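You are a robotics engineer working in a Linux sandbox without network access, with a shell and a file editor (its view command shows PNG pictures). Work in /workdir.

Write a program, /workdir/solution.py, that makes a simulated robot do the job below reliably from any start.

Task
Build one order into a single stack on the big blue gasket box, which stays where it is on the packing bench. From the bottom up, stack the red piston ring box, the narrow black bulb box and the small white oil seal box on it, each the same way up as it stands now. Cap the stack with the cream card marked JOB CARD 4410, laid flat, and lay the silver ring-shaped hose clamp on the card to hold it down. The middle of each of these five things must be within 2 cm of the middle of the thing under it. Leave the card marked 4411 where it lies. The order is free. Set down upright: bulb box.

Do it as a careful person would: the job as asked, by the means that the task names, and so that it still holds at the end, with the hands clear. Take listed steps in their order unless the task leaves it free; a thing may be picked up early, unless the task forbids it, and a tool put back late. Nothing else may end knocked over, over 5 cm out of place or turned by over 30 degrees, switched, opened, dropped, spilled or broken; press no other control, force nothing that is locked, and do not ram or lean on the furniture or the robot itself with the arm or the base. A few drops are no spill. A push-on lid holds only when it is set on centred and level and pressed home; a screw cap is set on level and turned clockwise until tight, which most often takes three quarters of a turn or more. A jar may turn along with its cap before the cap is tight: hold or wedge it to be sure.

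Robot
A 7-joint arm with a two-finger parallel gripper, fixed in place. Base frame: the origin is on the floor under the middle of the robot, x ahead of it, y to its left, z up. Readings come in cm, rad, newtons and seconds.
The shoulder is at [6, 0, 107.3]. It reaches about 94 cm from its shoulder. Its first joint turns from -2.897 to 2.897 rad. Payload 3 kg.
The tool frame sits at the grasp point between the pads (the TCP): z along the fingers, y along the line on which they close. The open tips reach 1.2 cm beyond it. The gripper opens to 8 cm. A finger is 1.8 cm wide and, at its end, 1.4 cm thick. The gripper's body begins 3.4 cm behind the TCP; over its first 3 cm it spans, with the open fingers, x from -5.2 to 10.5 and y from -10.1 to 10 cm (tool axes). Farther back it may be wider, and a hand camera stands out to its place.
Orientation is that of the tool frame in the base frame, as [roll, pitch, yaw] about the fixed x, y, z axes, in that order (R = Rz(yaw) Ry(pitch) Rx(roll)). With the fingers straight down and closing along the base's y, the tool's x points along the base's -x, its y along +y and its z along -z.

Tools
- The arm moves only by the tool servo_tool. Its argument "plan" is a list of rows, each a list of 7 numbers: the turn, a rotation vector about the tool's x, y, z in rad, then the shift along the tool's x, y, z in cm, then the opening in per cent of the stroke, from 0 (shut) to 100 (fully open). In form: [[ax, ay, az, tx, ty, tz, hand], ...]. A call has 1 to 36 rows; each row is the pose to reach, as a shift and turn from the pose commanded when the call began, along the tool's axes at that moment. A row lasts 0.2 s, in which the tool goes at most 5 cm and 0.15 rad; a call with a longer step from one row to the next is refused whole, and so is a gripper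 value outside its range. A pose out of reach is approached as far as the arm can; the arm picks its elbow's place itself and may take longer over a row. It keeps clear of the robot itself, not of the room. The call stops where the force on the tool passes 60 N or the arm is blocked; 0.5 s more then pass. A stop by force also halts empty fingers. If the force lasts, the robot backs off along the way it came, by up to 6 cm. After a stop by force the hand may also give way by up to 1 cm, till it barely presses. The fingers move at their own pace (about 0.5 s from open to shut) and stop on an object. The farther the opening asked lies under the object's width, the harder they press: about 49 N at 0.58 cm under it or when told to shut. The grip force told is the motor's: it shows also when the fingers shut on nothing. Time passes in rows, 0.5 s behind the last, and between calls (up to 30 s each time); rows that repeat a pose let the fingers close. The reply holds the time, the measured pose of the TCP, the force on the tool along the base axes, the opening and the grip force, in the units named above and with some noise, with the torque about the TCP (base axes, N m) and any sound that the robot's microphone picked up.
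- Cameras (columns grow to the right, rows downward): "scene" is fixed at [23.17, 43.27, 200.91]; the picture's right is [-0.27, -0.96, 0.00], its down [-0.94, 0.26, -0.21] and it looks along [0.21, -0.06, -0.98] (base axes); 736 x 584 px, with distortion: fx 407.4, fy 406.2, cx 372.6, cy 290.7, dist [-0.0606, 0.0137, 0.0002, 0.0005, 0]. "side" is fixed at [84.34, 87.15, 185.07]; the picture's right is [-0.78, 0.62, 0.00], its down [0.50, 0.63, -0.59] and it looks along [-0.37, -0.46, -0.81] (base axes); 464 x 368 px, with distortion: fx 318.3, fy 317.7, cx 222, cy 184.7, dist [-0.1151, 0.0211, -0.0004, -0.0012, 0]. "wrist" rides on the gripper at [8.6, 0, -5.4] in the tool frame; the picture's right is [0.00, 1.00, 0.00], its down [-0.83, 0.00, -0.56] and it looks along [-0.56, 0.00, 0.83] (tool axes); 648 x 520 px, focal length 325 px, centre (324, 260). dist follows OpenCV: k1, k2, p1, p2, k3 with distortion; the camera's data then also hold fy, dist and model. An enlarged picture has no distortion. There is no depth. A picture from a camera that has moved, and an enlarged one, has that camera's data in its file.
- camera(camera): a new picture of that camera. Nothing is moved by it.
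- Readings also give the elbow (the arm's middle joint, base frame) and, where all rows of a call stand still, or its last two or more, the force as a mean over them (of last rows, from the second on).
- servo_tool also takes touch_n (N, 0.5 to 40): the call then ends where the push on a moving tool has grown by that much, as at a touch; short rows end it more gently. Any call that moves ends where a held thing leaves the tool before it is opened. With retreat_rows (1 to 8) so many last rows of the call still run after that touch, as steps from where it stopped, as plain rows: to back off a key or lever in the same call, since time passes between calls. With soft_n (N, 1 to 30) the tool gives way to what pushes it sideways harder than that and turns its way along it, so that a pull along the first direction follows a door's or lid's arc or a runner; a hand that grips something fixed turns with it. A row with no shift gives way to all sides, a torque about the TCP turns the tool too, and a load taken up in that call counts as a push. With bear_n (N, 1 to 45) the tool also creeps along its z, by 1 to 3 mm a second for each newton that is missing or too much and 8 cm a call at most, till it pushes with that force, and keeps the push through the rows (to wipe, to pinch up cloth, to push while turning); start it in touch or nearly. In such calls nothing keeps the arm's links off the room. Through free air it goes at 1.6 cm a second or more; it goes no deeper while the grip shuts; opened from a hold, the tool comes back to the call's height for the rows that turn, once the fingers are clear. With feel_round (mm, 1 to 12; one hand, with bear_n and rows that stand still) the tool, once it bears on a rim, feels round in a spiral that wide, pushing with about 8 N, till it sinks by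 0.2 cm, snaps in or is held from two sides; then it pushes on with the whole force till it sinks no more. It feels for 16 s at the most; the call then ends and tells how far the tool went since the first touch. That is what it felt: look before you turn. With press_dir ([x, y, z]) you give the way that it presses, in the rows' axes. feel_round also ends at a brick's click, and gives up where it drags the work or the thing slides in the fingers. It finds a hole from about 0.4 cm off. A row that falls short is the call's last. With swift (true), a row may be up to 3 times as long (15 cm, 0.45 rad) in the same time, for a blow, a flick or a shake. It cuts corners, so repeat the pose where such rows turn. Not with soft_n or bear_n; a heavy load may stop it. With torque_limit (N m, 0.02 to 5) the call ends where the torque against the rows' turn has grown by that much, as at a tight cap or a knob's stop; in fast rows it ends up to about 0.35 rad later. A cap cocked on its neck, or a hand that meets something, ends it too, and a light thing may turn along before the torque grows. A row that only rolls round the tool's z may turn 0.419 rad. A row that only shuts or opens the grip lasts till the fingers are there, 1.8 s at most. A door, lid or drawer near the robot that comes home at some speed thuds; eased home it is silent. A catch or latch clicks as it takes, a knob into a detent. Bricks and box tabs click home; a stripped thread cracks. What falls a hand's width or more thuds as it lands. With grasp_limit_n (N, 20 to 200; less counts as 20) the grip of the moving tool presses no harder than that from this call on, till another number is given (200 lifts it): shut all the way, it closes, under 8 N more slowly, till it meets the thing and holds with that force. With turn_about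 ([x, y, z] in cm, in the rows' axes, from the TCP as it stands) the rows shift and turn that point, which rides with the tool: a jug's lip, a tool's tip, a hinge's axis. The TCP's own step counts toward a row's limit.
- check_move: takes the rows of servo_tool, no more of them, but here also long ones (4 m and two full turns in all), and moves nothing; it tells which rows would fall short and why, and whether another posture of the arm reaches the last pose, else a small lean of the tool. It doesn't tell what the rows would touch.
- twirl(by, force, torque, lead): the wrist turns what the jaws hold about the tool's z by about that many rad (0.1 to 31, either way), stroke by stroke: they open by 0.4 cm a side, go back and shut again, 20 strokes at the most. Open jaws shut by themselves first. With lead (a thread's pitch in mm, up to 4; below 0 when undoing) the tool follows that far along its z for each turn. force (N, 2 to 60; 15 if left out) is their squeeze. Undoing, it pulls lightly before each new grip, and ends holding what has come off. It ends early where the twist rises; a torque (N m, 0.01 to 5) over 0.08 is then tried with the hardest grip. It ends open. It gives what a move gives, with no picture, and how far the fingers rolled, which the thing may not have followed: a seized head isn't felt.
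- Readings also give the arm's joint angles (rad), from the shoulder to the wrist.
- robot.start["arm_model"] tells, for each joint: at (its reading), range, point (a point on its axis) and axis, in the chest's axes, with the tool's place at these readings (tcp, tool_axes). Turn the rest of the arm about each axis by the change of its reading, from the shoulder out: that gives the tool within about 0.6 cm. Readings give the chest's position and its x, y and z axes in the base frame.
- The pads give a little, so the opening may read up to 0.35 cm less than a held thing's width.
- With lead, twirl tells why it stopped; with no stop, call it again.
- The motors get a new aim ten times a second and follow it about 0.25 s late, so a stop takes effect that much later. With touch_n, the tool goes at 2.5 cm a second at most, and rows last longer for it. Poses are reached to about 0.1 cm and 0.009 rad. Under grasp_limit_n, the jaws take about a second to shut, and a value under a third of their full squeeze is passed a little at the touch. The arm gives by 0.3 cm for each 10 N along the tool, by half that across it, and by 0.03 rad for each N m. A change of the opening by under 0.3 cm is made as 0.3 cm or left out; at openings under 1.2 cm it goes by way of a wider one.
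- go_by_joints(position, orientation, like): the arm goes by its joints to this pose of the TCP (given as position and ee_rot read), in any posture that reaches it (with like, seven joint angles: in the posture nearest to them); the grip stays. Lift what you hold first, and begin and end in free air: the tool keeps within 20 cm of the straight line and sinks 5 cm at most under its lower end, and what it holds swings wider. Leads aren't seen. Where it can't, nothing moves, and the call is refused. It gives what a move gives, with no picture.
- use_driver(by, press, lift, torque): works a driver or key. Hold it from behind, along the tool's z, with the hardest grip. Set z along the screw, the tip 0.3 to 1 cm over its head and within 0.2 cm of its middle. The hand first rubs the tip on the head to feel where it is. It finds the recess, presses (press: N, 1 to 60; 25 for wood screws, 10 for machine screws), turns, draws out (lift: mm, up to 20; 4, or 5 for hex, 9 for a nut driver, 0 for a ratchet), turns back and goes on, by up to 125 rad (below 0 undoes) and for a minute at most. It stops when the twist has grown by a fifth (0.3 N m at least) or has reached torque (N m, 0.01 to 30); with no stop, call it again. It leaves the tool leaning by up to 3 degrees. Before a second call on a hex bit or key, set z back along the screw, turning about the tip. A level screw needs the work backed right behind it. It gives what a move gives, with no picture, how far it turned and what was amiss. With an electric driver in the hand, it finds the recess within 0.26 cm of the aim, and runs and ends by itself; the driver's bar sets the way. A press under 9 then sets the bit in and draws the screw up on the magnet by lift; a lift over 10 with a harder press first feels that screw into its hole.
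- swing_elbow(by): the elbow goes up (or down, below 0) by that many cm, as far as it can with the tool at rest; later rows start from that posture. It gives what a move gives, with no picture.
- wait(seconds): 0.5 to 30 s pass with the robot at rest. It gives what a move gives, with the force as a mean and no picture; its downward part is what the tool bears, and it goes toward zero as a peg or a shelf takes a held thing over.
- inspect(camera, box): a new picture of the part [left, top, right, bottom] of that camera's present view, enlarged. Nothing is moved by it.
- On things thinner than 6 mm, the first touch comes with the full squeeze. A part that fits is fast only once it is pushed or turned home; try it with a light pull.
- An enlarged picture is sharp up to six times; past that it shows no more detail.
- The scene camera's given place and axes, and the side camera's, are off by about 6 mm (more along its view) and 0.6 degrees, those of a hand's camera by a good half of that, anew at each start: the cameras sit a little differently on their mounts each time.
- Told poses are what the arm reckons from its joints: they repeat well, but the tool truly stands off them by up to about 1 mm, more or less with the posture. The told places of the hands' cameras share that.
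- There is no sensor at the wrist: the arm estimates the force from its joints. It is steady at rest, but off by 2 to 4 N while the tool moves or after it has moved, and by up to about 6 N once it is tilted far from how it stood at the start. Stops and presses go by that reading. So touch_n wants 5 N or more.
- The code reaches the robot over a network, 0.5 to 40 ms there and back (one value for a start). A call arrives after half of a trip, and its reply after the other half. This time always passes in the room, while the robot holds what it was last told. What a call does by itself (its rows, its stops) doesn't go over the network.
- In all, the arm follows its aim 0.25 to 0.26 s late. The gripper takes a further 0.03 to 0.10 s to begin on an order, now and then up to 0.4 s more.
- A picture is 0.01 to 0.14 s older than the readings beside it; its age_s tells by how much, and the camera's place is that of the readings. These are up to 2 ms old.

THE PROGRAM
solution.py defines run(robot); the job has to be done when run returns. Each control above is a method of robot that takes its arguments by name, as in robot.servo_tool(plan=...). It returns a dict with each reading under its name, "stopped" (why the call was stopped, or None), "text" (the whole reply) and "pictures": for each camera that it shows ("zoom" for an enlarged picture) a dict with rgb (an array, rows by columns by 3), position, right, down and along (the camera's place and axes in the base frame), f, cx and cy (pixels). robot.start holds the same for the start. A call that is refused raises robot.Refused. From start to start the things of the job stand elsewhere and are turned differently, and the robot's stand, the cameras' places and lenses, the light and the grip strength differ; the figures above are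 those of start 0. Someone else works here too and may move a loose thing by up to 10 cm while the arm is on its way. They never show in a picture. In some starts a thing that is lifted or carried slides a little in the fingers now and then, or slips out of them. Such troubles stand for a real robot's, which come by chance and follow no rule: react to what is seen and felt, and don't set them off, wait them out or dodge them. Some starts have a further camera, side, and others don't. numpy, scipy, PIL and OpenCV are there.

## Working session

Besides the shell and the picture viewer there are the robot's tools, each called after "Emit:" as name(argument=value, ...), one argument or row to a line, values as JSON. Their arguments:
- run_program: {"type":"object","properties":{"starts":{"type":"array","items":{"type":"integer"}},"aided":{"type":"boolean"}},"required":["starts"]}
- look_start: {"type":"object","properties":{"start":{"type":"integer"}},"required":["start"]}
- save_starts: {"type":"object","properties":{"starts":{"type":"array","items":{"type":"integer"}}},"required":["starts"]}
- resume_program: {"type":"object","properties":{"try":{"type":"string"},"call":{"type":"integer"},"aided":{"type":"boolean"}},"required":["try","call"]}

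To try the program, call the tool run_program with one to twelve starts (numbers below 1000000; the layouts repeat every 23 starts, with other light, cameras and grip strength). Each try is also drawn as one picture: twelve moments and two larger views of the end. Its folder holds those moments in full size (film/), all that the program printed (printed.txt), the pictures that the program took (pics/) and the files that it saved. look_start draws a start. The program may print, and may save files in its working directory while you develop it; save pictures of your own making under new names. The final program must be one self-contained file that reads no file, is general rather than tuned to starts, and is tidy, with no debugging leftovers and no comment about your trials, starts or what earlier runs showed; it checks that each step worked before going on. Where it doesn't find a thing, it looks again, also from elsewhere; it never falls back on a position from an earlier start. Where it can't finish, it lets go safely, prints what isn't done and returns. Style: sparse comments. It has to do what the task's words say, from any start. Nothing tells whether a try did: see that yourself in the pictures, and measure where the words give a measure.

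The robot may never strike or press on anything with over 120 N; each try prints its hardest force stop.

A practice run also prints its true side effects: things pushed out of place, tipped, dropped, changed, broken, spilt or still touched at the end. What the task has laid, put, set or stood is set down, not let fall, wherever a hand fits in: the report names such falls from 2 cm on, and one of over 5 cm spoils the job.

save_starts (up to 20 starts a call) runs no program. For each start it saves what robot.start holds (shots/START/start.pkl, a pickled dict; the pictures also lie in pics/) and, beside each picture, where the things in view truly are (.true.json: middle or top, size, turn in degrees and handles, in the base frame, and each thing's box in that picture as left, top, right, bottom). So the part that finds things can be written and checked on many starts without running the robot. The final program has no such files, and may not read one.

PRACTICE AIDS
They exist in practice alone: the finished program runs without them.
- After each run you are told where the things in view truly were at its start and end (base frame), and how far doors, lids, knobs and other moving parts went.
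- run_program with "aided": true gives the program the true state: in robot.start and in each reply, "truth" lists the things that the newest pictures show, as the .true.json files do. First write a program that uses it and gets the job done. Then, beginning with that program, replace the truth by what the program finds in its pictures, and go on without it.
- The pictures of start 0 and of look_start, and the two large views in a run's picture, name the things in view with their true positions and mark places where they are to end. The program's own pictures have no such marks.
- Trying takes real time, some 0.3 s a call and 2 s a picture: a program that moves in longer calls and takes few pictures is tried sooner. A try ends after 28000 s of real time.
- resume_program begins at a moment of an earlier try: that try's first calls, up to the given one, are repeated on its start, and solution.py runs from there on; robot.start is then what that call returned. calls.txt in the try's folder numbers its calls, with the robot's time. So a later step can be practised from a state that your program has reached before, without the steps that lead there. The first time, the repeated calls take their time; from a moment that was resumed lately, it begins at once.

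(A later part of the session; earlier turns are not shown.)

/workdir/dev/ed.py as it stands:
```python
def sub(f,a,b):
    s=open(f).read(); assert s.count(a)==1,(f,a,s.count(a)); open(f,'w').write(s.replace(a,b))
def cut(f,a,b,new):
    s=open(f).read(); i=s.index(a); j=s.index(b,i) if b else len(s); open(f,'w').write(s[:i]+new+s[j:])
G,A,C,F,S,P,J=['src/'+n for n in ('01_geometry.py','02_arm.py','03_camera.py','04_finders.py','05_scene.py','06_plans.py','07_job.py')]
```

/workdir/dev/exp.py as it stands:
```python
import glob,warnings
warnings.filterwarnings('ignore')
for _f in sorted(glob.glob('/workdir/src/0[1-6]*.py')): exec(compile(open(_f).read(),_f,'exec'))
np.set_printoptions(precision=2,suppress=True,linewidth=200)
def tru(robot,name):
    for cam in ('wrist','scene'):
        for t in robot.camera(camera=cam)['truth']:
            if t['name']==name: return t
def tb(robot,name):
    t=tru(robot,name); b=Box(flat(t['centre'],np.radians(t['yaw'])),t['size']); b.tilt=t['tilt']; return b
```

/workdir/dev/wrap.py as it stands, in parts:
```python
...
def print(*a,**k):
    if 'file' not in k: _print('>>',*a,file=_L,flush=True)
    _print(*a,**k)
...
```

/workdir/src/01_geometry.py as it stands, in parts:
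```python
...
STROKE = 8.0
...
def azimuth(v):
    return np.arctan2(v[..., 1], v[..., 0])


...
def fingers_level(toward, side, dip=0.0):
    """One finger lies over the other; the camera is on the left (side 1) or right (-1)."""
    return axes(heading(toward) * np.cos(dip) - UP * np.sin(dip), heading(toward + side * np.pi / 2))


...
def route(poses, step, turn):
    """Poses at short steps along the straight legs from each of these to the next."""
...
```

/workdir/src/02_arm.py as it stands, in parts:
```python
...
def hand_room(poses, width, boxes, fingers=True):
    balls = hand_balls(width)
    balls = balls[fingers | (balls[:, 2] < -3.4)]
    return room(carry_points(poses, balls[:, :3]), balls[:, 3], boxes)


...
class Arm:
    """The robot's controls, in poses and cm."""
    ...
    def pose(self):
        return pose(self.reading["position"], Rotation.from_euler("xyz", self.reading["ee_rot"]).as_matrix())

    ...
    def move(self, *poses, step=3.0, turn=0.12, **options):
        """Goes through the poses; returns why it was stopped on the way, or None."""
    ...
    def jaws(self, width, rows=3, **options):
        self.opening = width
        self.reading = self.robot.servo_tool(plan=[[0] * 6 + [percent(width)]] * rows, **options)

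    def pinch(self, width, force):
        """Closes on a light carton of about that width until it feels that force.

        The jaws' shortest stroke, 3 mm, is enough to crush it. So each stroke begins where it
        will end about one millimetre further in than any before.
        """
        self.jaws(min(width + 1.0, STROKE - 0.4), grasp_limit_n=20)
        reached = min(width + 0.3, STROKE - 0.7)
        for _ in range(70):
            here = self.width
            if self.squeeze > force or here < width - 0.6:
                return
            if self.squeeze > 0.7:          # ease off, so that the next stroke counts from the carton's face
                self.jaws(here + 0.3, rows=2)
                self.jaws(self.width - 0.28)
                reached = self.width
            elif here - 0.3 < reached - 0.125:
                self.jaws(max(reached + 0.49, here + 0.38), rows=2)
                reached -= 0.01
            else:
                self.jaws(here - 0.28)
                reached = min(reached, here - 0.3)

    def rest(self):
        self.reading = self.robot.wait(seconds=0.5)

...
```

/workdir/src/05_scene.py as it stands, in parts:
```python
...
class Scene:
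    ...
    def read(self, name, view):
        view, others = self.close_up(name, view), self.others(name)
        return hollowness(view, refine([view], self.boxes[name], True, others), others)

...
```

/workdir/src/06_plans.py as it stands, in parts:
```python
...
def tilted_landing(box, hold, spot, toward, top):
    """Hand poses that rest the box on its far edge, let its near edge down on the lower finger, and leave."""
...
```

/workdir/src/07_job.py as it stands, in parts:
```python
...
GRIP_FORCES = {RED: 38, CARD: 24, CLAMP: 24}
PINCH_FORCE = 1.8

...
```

```bash
cd /workdir && cat > /tmp/e.py <<'E'
exec(open('dev/ed.py').read())
cut(A,'    def pinch','    def rest','''    def pinch(self, width, force):
        """Closes on a light carton of about that width until it feels that force, or feels it a second time.

        Asking for a millimetre under its width would crush it, and the jaws' shortest stroke is 3 mm.
        So each stroke is asked as short as can be, and begins where it ends 1 mm further in than any before.
        """
        self.jaws(min(width + 1.0, STROKE - 0.4), grasp_limit_n=20)
        reached, face = min(width + 0.3, STROKE - 0.7), 0
        for _ in range(60):
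            here = self.width
            for ask in (0.21, 0.24, 0.29):
                if reached + 0.175 < here < self.width + 0.1 and here - ask > face - 0.04:
                    self.jaws(here - ask)
            if here < self.width + 0.1:
                self.jaws(max(reached + 0.49, here + 0.38), rows=2)
                reached -= 0.01
            elif self.squeeze > (0.9 if face else force) or self.width < width - 0.6:
                return
            elif self.squeeze > 0.9:
                reached = face = self.width
            else:
                reached = min(reached, here - 0.3)

''')
sub(J,'PINCH_FORCE = 1.8','PINCH_FORCE = 2.4')
E
python /tmp/e.py
cat > solution.py <<'E'
exec(open('/workdir/dev/exp.py').read())
def run(robot):
    a=Arm(robot); a.opening=8
    R,B=tb(robot,'piston ring box'),tb(robot,'gasket set box')
    T=a.pose; toward=azimuth(T[:3,2]); hold=np.linalg.inv(pose(np.zeros(3),fingers_level(0,np.sign(np.cross(T[:3,2],T[:3,0])[2]))))@pose([4.4,0,0])
    P=tilted_landing(R,hold,B.middle,toward,B.top)
    print(T[:3,3],P[0][:3,3],P[4][:3,3],hand_room(np.array(P),8,[B],fingers=False))
    for p in P[1:-1]:
        for q in route([a.pose,p],.9,.1)[1:]:
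            s=a.move(q,step=.3,turn=.03); R,B=tb(robot,'piston ring box'),tb(robot,'gasket set box')
            print(a.pose[:3,3],round(-np.arcsin(a.pose[2,2]),2),np.round(a.reading['force']),R.middle,R.tilt,B.middle[:2],a.joints[4:],s or '')
E
```

```text
(no output)
```

Emit:
resume_program(
  try="050_start104",
  call=62,
  aided=true,
)

```text
start 104: the program ran to its end; ended at 126 s after 29 calls; force stops 0; side effects: none; picture: runs/052_start104/film.png
truly, at the start (base frame, cm): piston ring box middle [80.7, 21.3, 88.6], turned -15.0 degrees; gasket set box middle [57.5, 34.6, 88.8], turned -137.0 degrees; bulb box middle [44.3, 55.0, 91.1], turned 11.0 degrees; oil seal box middle [36.4, 47.0, 88.6], turned 165.0 degrees; job card middle [24.2, 72.1, 87.1], turned -41.0 degrees; hose clamp middle [32.1, 62.8, 87.7], turned 86.0 degrees
truly, at the end (base frame, cm): piston ring box middle [57.5, 34.6, 92.1], turned 11.0 degrees; gasket set box middle [57.5, 34.6, 88.8], turned -137.0 degrees; bulb box middle [44.3, 55.0, 91.1], turned 11.0 degrees; oil seal box middle [36.4, 47.0, 88.6], turned 165.0 degrees; job card middle [24.2, 72.1, 87.1], turned -41.0 degrees; hose clamp middle [32.1, 62.8, 87.7], turned 86.0 degrees; packing bench top centre drawer middle [63.5, 48.9, 74.6], slid to 0.0 (shut 0.0, open 40.0); packing bench middle centre drawer middle [63.5, 48.9, 63.1], slid to 0.0 (shut 0.0, open 40.0); shipping box middle [63.5, 67.3, 93.6], turned -41.0 degrees; label printer print button middle [99.9, 35.1, 96.9], slid to -0.0 (shut 0.0, open 0.6)
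truly, parts that move: label printer print button slides from 0 (shut) to 6 (open) mm: -0 at the start, -0 to -0 on the way, -0 at the end; label printer lid turns from 0 (shut) to 95 (open) degrees: -0 at the start, -0 to -0 on the way, -0 at the end; packing bench top centre drawer slides from 0 (shut) to 400 (open) mm: 0 at the start, 0 to 0 on the way, 0 at the end; packing bench middle centre drawer slides from 0 (shut) to 400 (open) mm: 0 at the start, 0 to 0 on the way, 0 at the end
[57.88 32.66 97.58] [57.89 32.66 97.43] [58.23 30.95 94.73] [1.84 1.24 2.39 3.67 4.18 9.95]
[57.88 32.45 96.82] 0.65 [-1.  1.  3.] [57.4 35.  93.6] 19 [57.5 34.6] [ 1.1   0.96 -0.58] 
[57.95 32.4  96.01] 0.65 [-3. -2.  2.] [57.4 34.9 93.2] 14 [57.5 34.6] [ 1.1   0.95 -0.61] 
[58.02 31.88 95.91] 0.7 [-2. -1.  1.] [57.5 34.8 93.1] 12 [57.5 34.6] [ 1.05  0.93 -0.57] 
[58.14 31.62 95.75] 0.75 [-4.  0. -1.] [57.5 34.7 92.9] 9 [57.5 34.6] [ 1.    0.91 -0.53] 
[58.1  31.83 95.39] 0.85 [-1. -2.  0.] [57.5 34.6 92.1] 0 [57.5 34.6] [ 0.9   0.85 -0.43] 
[58.01 31.96 95.09] 0.95 [-1. -3. -1.] [57.5 34.6 92.1] 0 [57.5 34.6] [ 0.8   0.79 -0.34] 
[57.98 32.11 94.73] 1.05 [-1. -0. -0.] [57.5 34.6 92.1] 0 [57.5 34.6] [ 0.67  0.77 -0.22] 
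[58.11 31.53 94.73] 1.05 [-1.  0.  1.] [57.5 34.6 92.1] 0 [57.5 34.6] [ 0.67  0.77 -0.23] 
[58.23 30.89 94.71] 1.05 [-1. -0. -1.] [57.5 34.6 92.1] 0 [57.5 34.6] [ 0.67  0.77 -0.25]
```

```bash
cd /workdir && wc -l src/*.py && cat dev/dev.sh dev/build.sh dev/wrap.py dev/ed.py
```

```text
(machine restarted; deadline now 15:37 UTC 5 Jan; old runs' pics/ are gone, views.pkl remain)
bulb data (ask:width/N): 3.94:3.95/2, 3.91:3.95/2.5, 3.88:3.95/3.6, 3.84:CRACK; other test ask 3.9:3.88/9.4. phase shuffling by long strokes unreliable.
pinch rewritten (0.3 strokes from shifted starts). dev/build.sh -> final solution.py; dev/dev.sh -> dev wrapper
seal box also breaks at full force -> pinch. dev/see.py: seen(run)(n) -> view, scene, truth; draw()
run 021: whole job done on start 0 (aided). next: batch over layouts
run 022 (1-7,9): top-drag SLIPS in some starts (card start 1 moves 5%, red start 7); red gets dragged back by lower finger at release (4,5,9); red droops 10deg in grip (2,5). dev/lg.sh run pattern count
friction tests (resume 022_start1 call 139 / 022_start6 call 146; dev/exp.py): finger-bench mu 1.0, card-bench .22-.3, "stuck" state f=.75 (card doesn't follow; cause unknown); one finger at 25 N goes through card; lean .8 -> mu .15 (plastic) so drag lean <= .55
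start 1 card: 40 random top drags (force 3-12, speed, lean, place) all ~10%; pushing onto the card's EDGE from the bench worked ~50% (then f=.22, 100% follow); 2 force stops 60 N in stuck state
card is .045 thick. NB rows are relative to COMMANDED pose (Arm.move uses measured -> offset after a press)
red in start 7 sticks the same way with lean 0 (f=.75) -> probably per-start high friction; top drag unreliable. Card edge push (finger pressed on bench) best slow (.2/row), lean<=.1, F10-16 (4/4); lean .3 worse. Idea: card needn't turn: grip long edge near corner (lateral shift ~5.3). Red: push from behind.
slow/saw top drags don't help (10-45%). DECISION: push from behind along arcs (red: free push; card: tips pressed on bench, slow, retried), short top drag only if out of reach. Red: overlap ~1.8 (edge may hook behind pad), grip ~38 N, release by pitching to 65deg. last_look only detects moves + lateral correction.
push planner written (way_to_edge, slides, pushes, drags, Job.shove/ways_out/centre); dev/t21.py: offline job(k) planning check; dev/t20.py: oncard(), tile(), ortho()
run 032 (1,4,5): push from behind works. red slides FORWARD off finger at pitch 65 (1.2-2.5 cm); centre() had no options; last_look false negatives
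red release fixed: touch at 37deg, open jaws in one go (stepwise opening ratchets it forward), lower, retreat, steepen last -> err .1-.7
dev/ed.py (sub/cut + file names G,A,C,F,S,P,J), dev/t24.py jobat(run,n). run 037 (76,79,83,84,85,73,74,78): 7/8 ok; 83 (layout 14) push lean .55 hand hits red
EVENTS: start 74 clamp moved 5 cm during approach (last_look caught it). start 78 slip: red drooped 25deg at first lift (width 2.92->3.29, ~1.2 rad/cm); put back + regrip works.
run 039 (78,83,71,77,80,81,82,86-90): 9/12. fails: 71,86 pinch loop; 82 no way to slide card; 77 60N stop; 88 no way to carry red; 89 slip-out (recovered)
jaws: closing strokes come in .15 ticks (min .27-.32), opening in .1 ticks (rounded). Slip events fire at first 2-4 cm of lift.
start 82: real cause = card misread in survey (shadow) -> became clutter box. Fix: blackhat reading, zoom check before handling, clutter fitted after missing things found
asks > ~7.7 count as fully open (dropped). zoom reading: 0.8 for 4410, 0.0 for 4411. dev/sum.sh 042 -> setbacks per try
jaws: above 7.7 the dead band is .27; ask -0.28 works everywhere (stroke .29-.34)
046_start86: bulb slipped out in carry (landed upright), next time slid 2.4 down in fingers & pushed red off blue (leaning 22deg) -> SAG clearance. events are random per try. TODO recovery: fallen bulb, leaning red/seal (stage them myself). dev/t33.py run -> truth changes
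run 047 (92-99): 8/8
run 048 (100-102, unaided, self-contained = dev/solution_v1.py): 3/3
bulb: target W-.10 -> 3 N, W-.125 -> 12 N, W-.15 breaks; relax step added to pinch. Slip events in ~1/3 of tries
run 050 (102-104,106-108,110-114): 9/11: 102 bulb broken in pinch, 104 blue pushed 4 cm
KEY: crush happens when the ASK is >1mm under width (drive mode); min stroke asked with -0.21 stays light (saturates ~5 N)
  171 src/01_geometry.py
  208 src/02_arm.py
  129 src/03_camera.py
  239 src/04_finders.py
  171 src/05_scene.py
  185 src/06_plans.py
  427 src/07_job.py
 1530 total
#!/bin/bash
echo "exec(open('/workdir/dev/wrap.py').read())" > /workdir/solution.py
#!/bin/bash
# builds the self-contained solution.py from src/
cd /workdir
python - <<'P'
import glob
open('solution.py','w').write('\n\n\n'.join(open(f).read().strip('\n') for f in sorted(glob.glob('src/0*.py')))+'\n')
P
python -m py_compile solution.py && wc -l solution.py
# dev harness: runs the sources with logging (log.txt, views.pkl)
import glob,pickle,time,traceback,warnings
warnings.filterwarnings('ignore')
for _f in sorted(glob.glob('/workdir/src/0*.py')): exec(compile(open(_f).read(),_f,'exec'))
np.set_printoptions(precision=2,suppress=True,linewidth=200)
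_NAMES={'piston ring box':RED,'gasket set box':BLUE,'bulb box':BULB,'oil seal box':SEAL,'job card':CARD,'hose clamp':CLAMP}
_L=open('log.txt','w'); _V=[]; _N=[0]; _T={}; _C=[None]
def log(*a): print(*a,file=_L,flush=True)
class Spy:
    def __init__(s,r): s.r=r; s.start=r.start; s.Refused=r.Refused; s.last=None
    def __getattr__(s,k):
        def f(**kw):
            _N[0]+=1; o=getattr(s.r,k)(**kw); s.last=o
            if k in('servo_tool','go_by_joints'):
                tt=[f"T{t['centre']} y{t['yaw']:.0f} t{t['tilt']}" for t in o.get('truth',[]) if _NAMES.get(t['name'])==_C[0]][:1] if k=='servo_tool' else []
                ex={a:b for a,b in kw.items() if a not in('plan','position','orientation','like','press_dir')}
                log(f'   #{_N[0]} {k[:5]} t={o["clock"]:.0f} n={len(kw.get("plan",[]))} p={np.array(o["position"])} F={np.array(o["force"]).round(0)} w={o["width"]:.2f} g={o["grasp_force"]:.0f}',*tt,*[f'{a[:5]}={b}' for a,b in ex.items()],('STOP '+str(o['stopped']).replace('the force on the tool changed by as much as was asked','touch').split('; the commanded')[0]) if o['stopped'] else '',*[l for l in o['text'].split('\n') if 'sound' in l.lower() or 'heard' in l.lower()])
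            if k=='check_move' and 'would fall short' in o: log('   check:',o['text'][:300])
            if k=='camera' and 'truth' in o:
                _T.clear()
                for t in o['truth']:
                    n=_NAMES.get(t['name'])
                    if n: _T.setdefault(n,t)
            return o
        return f
def _trace(cls,name):
    g=getattr(cls,name)
    def f(self,*a,**k):
        log(name,*[x for x in a if isinstance(x,str)])
        if name in('stack','park'): _C[0]=a[0]
        return g(self,*a,**k)
    setattr(cls,name,f)
for _n in ('stack','shove','centre','take','carry','let_go','locate','last_look','park','recover','nudge','stand_up','put_back'):
    if hasattr(Job,_n): _trace(Job,_n)
_ch=Job.choose
def _choose(self,options,*a,**k):
    t=time.time(); r=_ch(self,options,*a,**k)
    if len(options) and len(options[0][1])>2: log(f'   choose {len(options)} -> {len(r)}',r and f'cost {r[0][0]:.2f} (least {min(o[0] for o in options):.2f}) q {r[0][3]}',f'{time.time()-t:.1f}s')
    return r
Job.choose=_choose
_vw=Scene.view
def _view(self,*a,**k):
    pic=self.arm.picture; box=[]
    self.arm.picture=lambda c:(box.append(pic(c)),box[-1])[1]
    v=_vw(self,*a,**k); del self.arm.picture
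    p=dict(box[0]); p['rgb']=cv2.imencode('.png',p['rgb'])[1]
    _V.append(dict(n=_N[0],pic=p,tool=self.arm.pose,width=self.arm.width,mount=self.mount,bench=vars(self.bench).copy(),boxes={n:(b.T,b.size) for n,b in self.boxes.items()},truth=dict(_T),wood=v.wood))
    log(f'   #{_N[0]} view'); return v
Scene.view=_view
_be=Scene.best
def _best(self,name,views,*a,**k):
    b=_be(self,name,views,*a,**k); t=_T.get(name)
    if len(views)==1:
        e=None if b is None or not t else b.middle-t['centre']+(.4*heading(np.radians(t['yaw'])) if name==CLAMP else 0)
        if b is None or (e is not None and np.linalg.norm(e)>.3): log('   SEE',name,'NONE' if b is None else f'{b.middle} yaw {np.degrees(b.yaw):.0f} err {e}','truth',t and (t['centre'],t['yaw'],t['tilt']))
    return b
Scene.best=_best
_rd=Scene.read
def _read(self,name,view):
    m=_rd(self,name,view); log('   READ',name,round(float(m),2),self.boxes[name].middle,_T.get(CARD,{}).get('centre')); return m
Scene.read=_read
_print=print
def print(*a,**k):
    if 'file' not in k: _print('>>',*a,file=_L,flush=True)
    _print(*a,**k)
_run=run
def run(robot):
    t=time.process_time()
    try: _run(Spy(robot))
    except Exception: log(traceback.format_exc()); _print(traceback.format_exc()[-700:])
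    finally: pickle.dump(_V,open('seen.pkl','wb')); log('cpu',round(time.process_time()-t))
def sub(f,a,b):
    s=open(f).read(); assert s.count(a)==1,(f,a,s.count(a)); open(f,'w').write(s.replace(a,b))
def cut(f,a,b,new):
    s=open(f).read(); i=s.index(a); j=s.index(b,i) if b else len(s); open(f,'w').write(s[:i]+new+s[j:])
G,A,C,F,S,P,J=['src/'+n for n in ('01_geometry.py','02_arm.py','03_camera.py','04_finders.py','05_scene.py','06_plans.py','07_job.py')]
```

```bash
cd /workdir && cat src/01_geometry.py src/02_arm.py
```

```text
"""Stacks one order on the gasket box.

The piston ring box and the job card don't fit between the jaws where they lie: they are slid
part way over the bench's edge and taken by their faces. The rest is taken from above.
Lengths are in cm, angles in rad; poses are 4 x 4 matrices in the base frame.
"""
import contextlib
import itertools

import cv2
import numpy as np
from scipy.optimize import least_squares
from scipy.spatial.transform import Rotation

BLUE, RED, BULB, SEAL = "gasket box", "piston ring box", "bulb box", "oil seal box"
CARD, OTHER_CARD, CLAMP, CARTON = "job card 4410", "job card 4411", "hose clamp", "carton"
STACK = (BLUE, RED, BULB, SEAL, CARD, CLAMP)
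SUPPORT = dict(zip(STACK[1:], STACK))
SIZES = {BLUE: (20, 14, 3.5), RED: (10, 10, 3), BULB: (5, 4, 8), SEAL: (7, 7, 3),
         CARD: (12.7, 7.6, 0.05), OTHER_CARD: (12.7, 7.6, 0.05), CLAMP: (3.9, 3.9, 1.2),
         CARTON: (22, 30, 13)}

UP = np.array([0.0, 0.0, 1.0])
STROKE = 8.0
TIP = 1.2               # the fingertips' reach beyond the TCP


class Setback(Exception):
    """A step didn't work out; it may be tried again after a new look."""


# ---------------------------------------------------------------- geometry

def unit(v):
    return v / np.maximum(np.linalg.norm(v, axis=-1, keepdims=True), 1e-9)


def heading(angle):
    return np.stack([np.cos(angle), np.sin(angle), np.zeros_like(angle, float)], -1)


def azimuth(v):
    return np.arctan2(v[..., 1], v[..., 0])


def wrap(angle, period=2 * np.pi):
    return (angle + period / 2) % period - period / 2


def ramp(x, low, high):
    return np.clip((x - low) / (high - low), 0, 1)


def spin(vector):
    return Rotation.from_rotvec(vector).as_matrix()


def pose(position, rotation=np.eye(3)):
    position, rotation = np.asarray(position, float), np.asarray(rotation, float)
    T = np.zeros(np.broadcast_shapes(position.shape[:-1], rotation.shape[:-2]) + (4, 4))
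    T[..., :3, :3], T[..., :3, 3], T[..., 3, 3] = rotation, position, 1
    return T


def flat(position, yaw):
    return pose(position, spin(np.multiply.outer(yaw, UP)))


def shifted(T, by):
    return pose(T[..., :3, 3] + by, T[..., :3, :3])


def carry_points(T, points):
    return points @ np.swapaxes(T[..., :3, :3], -1, -2) + T[..., None, :3, 3]


def axes(z, x):
    return np.stack([x, np.cross(z, x), z], -1)


def fingers_down(side, lean=0.0):
    """The hand camera is on the side with that azimuth, and the fingers lean toward it."""
    h = heading(side)
    return axes(h * np.sin(lean) - UP * np.cos(lean), h * np.cos(lean) + UP * np.sin(lean))


def fingers_level(toward, side, dip=0.0):
    """One finger lies over the other; the camera is on the left (side 1) or right (-1)."""
    return axes(heading(toward) * np.cos(dip) - UP * np.sin(dip), heading(toward + side * np.pi / 2))


def gap(a, b):
    """Shift and turn from pose a to pose b, along a's axes."""
    d = np.linalg.inv(a) @ b
    return d[:3, 3], Rotation.from_matrix(d[:3, :3]).as_rotvec()


def route(poses, step, turn):
    """Poses at short steps along the straight legs from each of these to the next."""
    out = [poses[0]]
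    for a, b in zip(poses, poses[1:]):
        d, w = gap(a, b)
        n = max(1, int(np.ceil(max(np.linalg.norm(d) / step, np.linalg.norm(w) / turn))))
        s = np.arange(1, n + 1)[:, None] / n
        out.extend(a @ pose(d * s, spin(w * s)))
    return np.array(out)


def grid(*ranges):
    return np.stack(np.meshgrid(*ranges, indexing="ij"), -1).reshape(-1, len(ranges))


class Box:
    def __init__(self, T, size):
        self.T, self.size = T, np.array(size, float)

    middle = property(lambda self: self.T[:3, 3])
    yaw = property(lambda self: azimuth(self.T[:3, 0]))
    height = property(lambda self: np.abs(self.T[2, :3]) @ self.size)
    top = property(lambda self: self.middle[2] + self.height / 2)
    foot = property(lambda self: self.middle[2] - self.height / 2)

    def local(self, points):
        return (points - self.middle) @ self.T[:3, :3]

    def distance(self, points):
        d = np.abs(self.local(points)) - self.size / 2
        return np.linalg.norm(np.maximum(d, 0), axis=-1) + np.minimum(d.max(-1), 0)

    def inset(self, points):
        """How far points lie inside the outline, seen along the box's own z."""
        return (self.size[:2] / 2 - np.abs(self.local(points)[..., :2])).min(-1)

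    def hides(self, eye, points, margin=0.25):
        start = self.local(eye)
        ray = self.local(points) - start + 1e-9
        half = self.size / 2 + [margin, margin, 0]
        a, b = (-half - start) / ray, (half - start) / ray
        enter, leave = np.minimum(a, b).max(-1), np.maximum(a, b).min(-1)
        return (enter < leave) & (enter > 0) & (enter < 0.995)

    def frame_points(self, step=1.5):
        """Points along the twelve edges, in the box's own frame."""
        p = grid(*[np.linspace(-s / 2, s / 2, int(s / step) + 2) for s in self.size])
        return p[np.isclose(np.abs(p), self.size / 2).sum(1) >= 2]


class Bench:
    """Depth runs inward from the front edge, and side along it, to the left."""

    def __init__(self, facing, edge, z):
        self.facing, self.edge, self.z = facing, edge, z

    inward = property(lambda self: heading(self.facing))
    left = property(lambda self: heading(self.facing + np.pi / 2))

    def at(self, depth, side, height=0.0):
        outer = np.multiply.outer
        return outer(depth + self.edge, self.inward) + outer(side, self.left) + outer(self.z + height, UP)

    def depth(self, points):
        return points @ self.inward - self.edge

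    def side(self, points):
        return points @ self.left

    def block(self, depth, top):
        """All that lies behind that depth and under that height."""
        return Box(flat(self.at(depth + 50, 0, top - 50), self.facing), (100, 400, 100))


# ---------------------------------------------------------------- the arm

def hand_balls(width):
    """Balls (x, y, z, radius) that fill the hand, in the tool frame."""
    y = width / 2
    finger = [(x, y + dy, z, 0.2) for x in (-0.7, 0.7) for dy in (0.2, 1.25) for z in (-0.8, 1.0)]
    finger += [(0, y + 0.75, 0.2, 0.7), (0, y + 1.5, -1.9, 0.8), (0, y + 1.9, -3.0, 0.9)]
    balls = finger + [(x, -dy, z, r) for x, dy, z, r in finger]
    balls += [(x, dy, -4.4, 1.0) for x in (-1.2, 1.2) for dy in np.linspace(-9.2, 9.2, 11)]
    balls += [(0, dy, z, r) for z, r in ((-6.8, 2.6), (-9.8, 3.2)) for dy in np.linspace(-7.8, 7.8, 7)]
    balls += [(-4, dy, z, 1.3) for dy in (-0.8, 0.8) for z in (-5.0, -8.0)]
    balls += [(9, 0, -6.2, 2.4), (6, 0, -8.3, 1.2), (0, -5.5, -14, 3.8), (0, 8, -12, 2)]
    balls += [(0, 0, z, 5.0) for z in (-15, -19, -23)]
    return np.array(balls)


def room(points, radii, boxes):
    """The least clearance between balls (the last axis but one) and boxes."""
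    return np.min([(box.distance(points) - radii).min(-1) for box in boxes], 0)


def hand_room(poses, width, boxes, fingers=True):
    balls = hand_balls(width)
    balls = balls[fingers | (balls[:, 2] < -3.4)]
    return room(carry_points(poses, balls[:, :3]), balls[:, 3], boxes)


class Kinematics:
    def __init__(self, start):
        model = start["arm_model"]
        chest = pose(start["chest position"], np.transpose(start["chest axes"]))
        self.at = np.array(model["at"])
        self.low, self.high = np.transpose(model["range"])
        self.low[3] = 0.55                  # short of the stretched elbow
        self.points = carry_points(chest, np.array(model["point"]))
        self.axes = unit(np.array(model["axis"]) @ chest[:3, :3].T)
        self.cross = np.array([np.cross(np.eye(3), a) for a in self.axes])
        self.tool = chest @ pose(model["tcp"], np.transpose(model["tool_axes"]))
        self.shoulder = self.points[0]

    def forward(self, q):
        """Tool poses, and the joints' points and axes, for rows of joint angles."""
        R, t, points, directions = np.tile(np.eye(3), (len(q), 1, 1)), 0, [], []
        for point, axis, K, angle in zip(self.points, self.axes, self.cross, (q - self.at).T):
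            points.append(R @ point + t)
            directions.append(R @ axis)
            angle = angle[:, None, None]
            R = R @ (np.eye(3) + np.sin(angle) * K + (1 - np.cos(angle)) * (K @ K))
            t = points[-1] - R @ point
        return pose(t, R) @ self.tool, np.stack(points, 1), np.stack(directions, 1)

    def _offset(self, q):
        return (2 * q - self.low - self.high) / (self.high - self.low)

    def solve(self, goals, q, rounds, ease=0.1):
        """Joint angles near q for these poses, and whether they reach them."""
        for k in range(rounds):
            T, points, directions = self.forward(q)
            turn = Rotation.from_matrix(goals[..., :3, :3] @ T[:, :3, :3].transpose(0, 2, 1))
            error = np.c_[(goals[..., :3, 3] - T[:, :3, 3]) / 30, turn.as_rotvec()]
            Jt = np.concatenate([np.cross(directions, T[:, None, :3, 3] - points) / 30, directions], 2)
            J = Jt.transpose(0, 2, 1)
            pull = -ease * self._offset(q)[..., None] ** 5 * (k < rounds - 3)
            dq = (Jt @ np.linalg.solve(J @ Jt + 1e-3 * np.eye(6), error[..., None] - J @ pull) + pull)[..., 0]
            q = np.clip(q + dq / np.maximum(1, 2 * np.abs(dq).max(1, keepdims=True)), self.low, self.high)
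        return q, np.linalg.norm(error, axis=1) < 0.005

    def strain(self, q, boxes):
        """The cost of postures: joints near their stops, a low elbow, a straight wrist, links near the boxes."""
        joints = self.forward(q)[1]
        elbow, wrist = joints[:, 3], joints[:, 4]
        links = elbow[:, None] + (wrist - elbow)[:, None] * np.linspace(0, 1, 7)[:, None]
        clear = room(links, 8.0, boxes)
        cost = 3 * (self._offset(q) ** 12).sum(1) + ramp(elbow[:, 2] - self.shoulder[2], 22, 0)
        cost += ramp(q[:, 1], 0, -1) + 1.5 * ramp(np.abs(q[:, 5]), 0.7, 0.25) + ramp(clear, 5, 0)
        return np.where(clear > 0, cost, np.inf)

    def seeds(self, goal):
        toward = azimuth(goal[:3, 3] - self.shoulder)
        bends = (0.0,) if goal[2, 2] < -0.6 else (-1.8, 1.8)
        return [[toward - swing - 0.3 * bend, 0.4, swing, 1.9, bend, 1.2, roll]
                for swing in (-0.5, 0, 0.5) for bend in bends for roll in (-2.7, -0.8, 1.1)]

    def follow(self, paths, boxes, start=None):
        """For each path of tool poses: the cost of its worst posture, and the posture to begin in."""
        trials = [(i, q) for i, path in enumerate(paths)
                  for q in (self.seeds(path[0]) if start is None else [start])]
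        which, q = np.array([i for i, _ in trials]), np.array([q for _, q in trials])
        length = max(len(path) for path in paths)
        padded = np.array([[*path, *[path[-1]] * (length - len(path))] for path in paths])
        worst, first = np.zeros(len(q)), None
        for k in range(length):
            fresh = k == 0 and start is None
            q, reached = self.solve(padded[which, k], q, *((40, 0.1) if fresh else (6, 0.02)))
            first = q if first is None else first
            worst = np.maximum(worst, self.strain(q, boxes))
            keep = reached & np.isfinite(worst)
            which, q, worst, first = which[keep], q[keep], worst[keep], first[keep]
            if not len(q):
                break
        costs, postures = np.full(len(paths), np.inf), np.zeros((len(paths), 7))
        for k in np.argsort(-worst):
            costs[which[k]], postures[which[k]] = worst[k], first[k]
        return costs, postures

    def choose(self, options, boxes, start=None, near=None):
        """The options (cost, poses, anything) that the arm can follow, best first, with postures."""
        options, found = sorted(options, key=lambda option: option[0]), []
        for k in range(0, len(options), 24):
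            batch = options[k:k + 24]
            if found and batch[0][0] + 0.3 > found[0][0]:
                break
            costs, postures = self.follow([route(option[1], 6, 0.25) for option in batch], boxes, start)
            if near is not None:
                costs += 0.05 * np.abs(postures - near).sum(1)
            found += [(option[0] + cost, option[1], option[2], q)
                      for option, cost, q in zip(batch, costs, postures) if np.isfinite(cost)]
            found.sort(key=lambda option: option[0])
        return found


def percent(width):
    return float(np.clip(100 * width / STROKE, 0, 100))


class Arm:
    """The robot's controls, in poses and cm."""

    def __init__(self, robot):
        self.robot, self.reading, self.opening = robot, robot.start, robot.start["width"]

    joints = property(lambda self: np.array(self.reading["joint angles"]))
    width = property(lambda self: self.reading["width"])
    squeeze = property(lambda self: self.reading["grasp_force"])

    @property
    def pose(self):
        return pose(self.reading["position"], Rotation.from_euler("xyz", self.reading["ee_rot"]).as_matrix())

    def _rows(self, poses):
        here = self.pose
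        return [[*w.tolist(), *d.tolist(), percent(self.opening)] for d, w in (gap(here, T) for T in poses)]

    def move(self, *poses, step=3.0, turn=0.12, **options):
        """Goes through the poses; returns why it was stopped on the way, or None."""
        path = route([self.pose, *poses], step, turn)[1:]
        count = min(35, int(2.5 / turn))
        while len(path):
            part, path = path[:count], path[count:]
            rows = self._rows(route([self.pose, *part], 4.9, 0.145)[1:36])
            self.reading = self.robot.servo_tool(plan=rows + rows[-1:], **options)
            if self.reading["stopped"]:
                return self.reading["stopped"]
        return None

    def can_follow(self, *poses):
        rows = self._rows(route([self.pose, *poses], 12, 0.4)[1:37])
        return "would fall short" not in self.robot.check_move(plan=rows)

    def swing(self, T, posture):
        """Goes by the joints; returns whether it arrived."""
        angles = Rotation.from_matrix(T[:3, :3]).as_euler("xyz")
        try:
            self.reading = self.robot.go_by_joints(position=T[:3, 3].tolist(), orientation=angles.tolist(),
                                                   like=posture.tolist())
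        except self.robot.Refused:
            return False
        return self.is_at(T, 1.0)

    def is_at(self, T, within):
        d, w = gap(self.pose, T)
        return np.linalg.norm(d) < within and np.linalg.norm(w) < 0.05

    def jaws(self, width, rows=3, **options):
        self.opening = width
        self.reading = self.robot.servo_tool(plan=[[0] * 6 + [percent(width)]] * rows, **options)

    def pinch(self, width, force):
        """Closes on a light carton of about that width until it feels that force, or feels it a second time.

        Asking for a millimetre under its width would crush it, and the jaws' shortest stroke is 3 mm.
        So each stroke is asked as short as can be, and begins where it ends 1 mm further in than any before.
        """
        self.jaws(min(width + 1.0, STROKE - 0.4), grasp_limit_n=20)
        reached, face = min(width + 0.3, STROKE - 0.7), 0
        for _ in range(60):
            here = self.width
            for ask in (0.21, 0.24, 0.29):
                if reached + 0.175 < here < self.width + 0.1 and here - ask > face - 0.04:
                    self.jaws(here - ask)
            if here < self.width + 0.1:
                self.jaws(max(reached + 0.49, here + 0.38), rows=2)
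                reached -= 0.01
            elif self.squeeze > (0.9 if face else force) or self.width < width - 0.6:
                return
            elif self.squeeze > 0.9:
                reached = face = self.width
            else:
                reached = min(reached, here - 0.3)

    def rest(self):
        self.reading = self.robot.wait(seconds=0.5)

    def picture(self, camera):
        return self.robot.camera(camera=camera)["pictures"][camera]

    def enlarged(self, camera, box):
        return self.robot.inspect(camera=camera, box=[int(x) for x in box])["pictures"]["zoom"]
```

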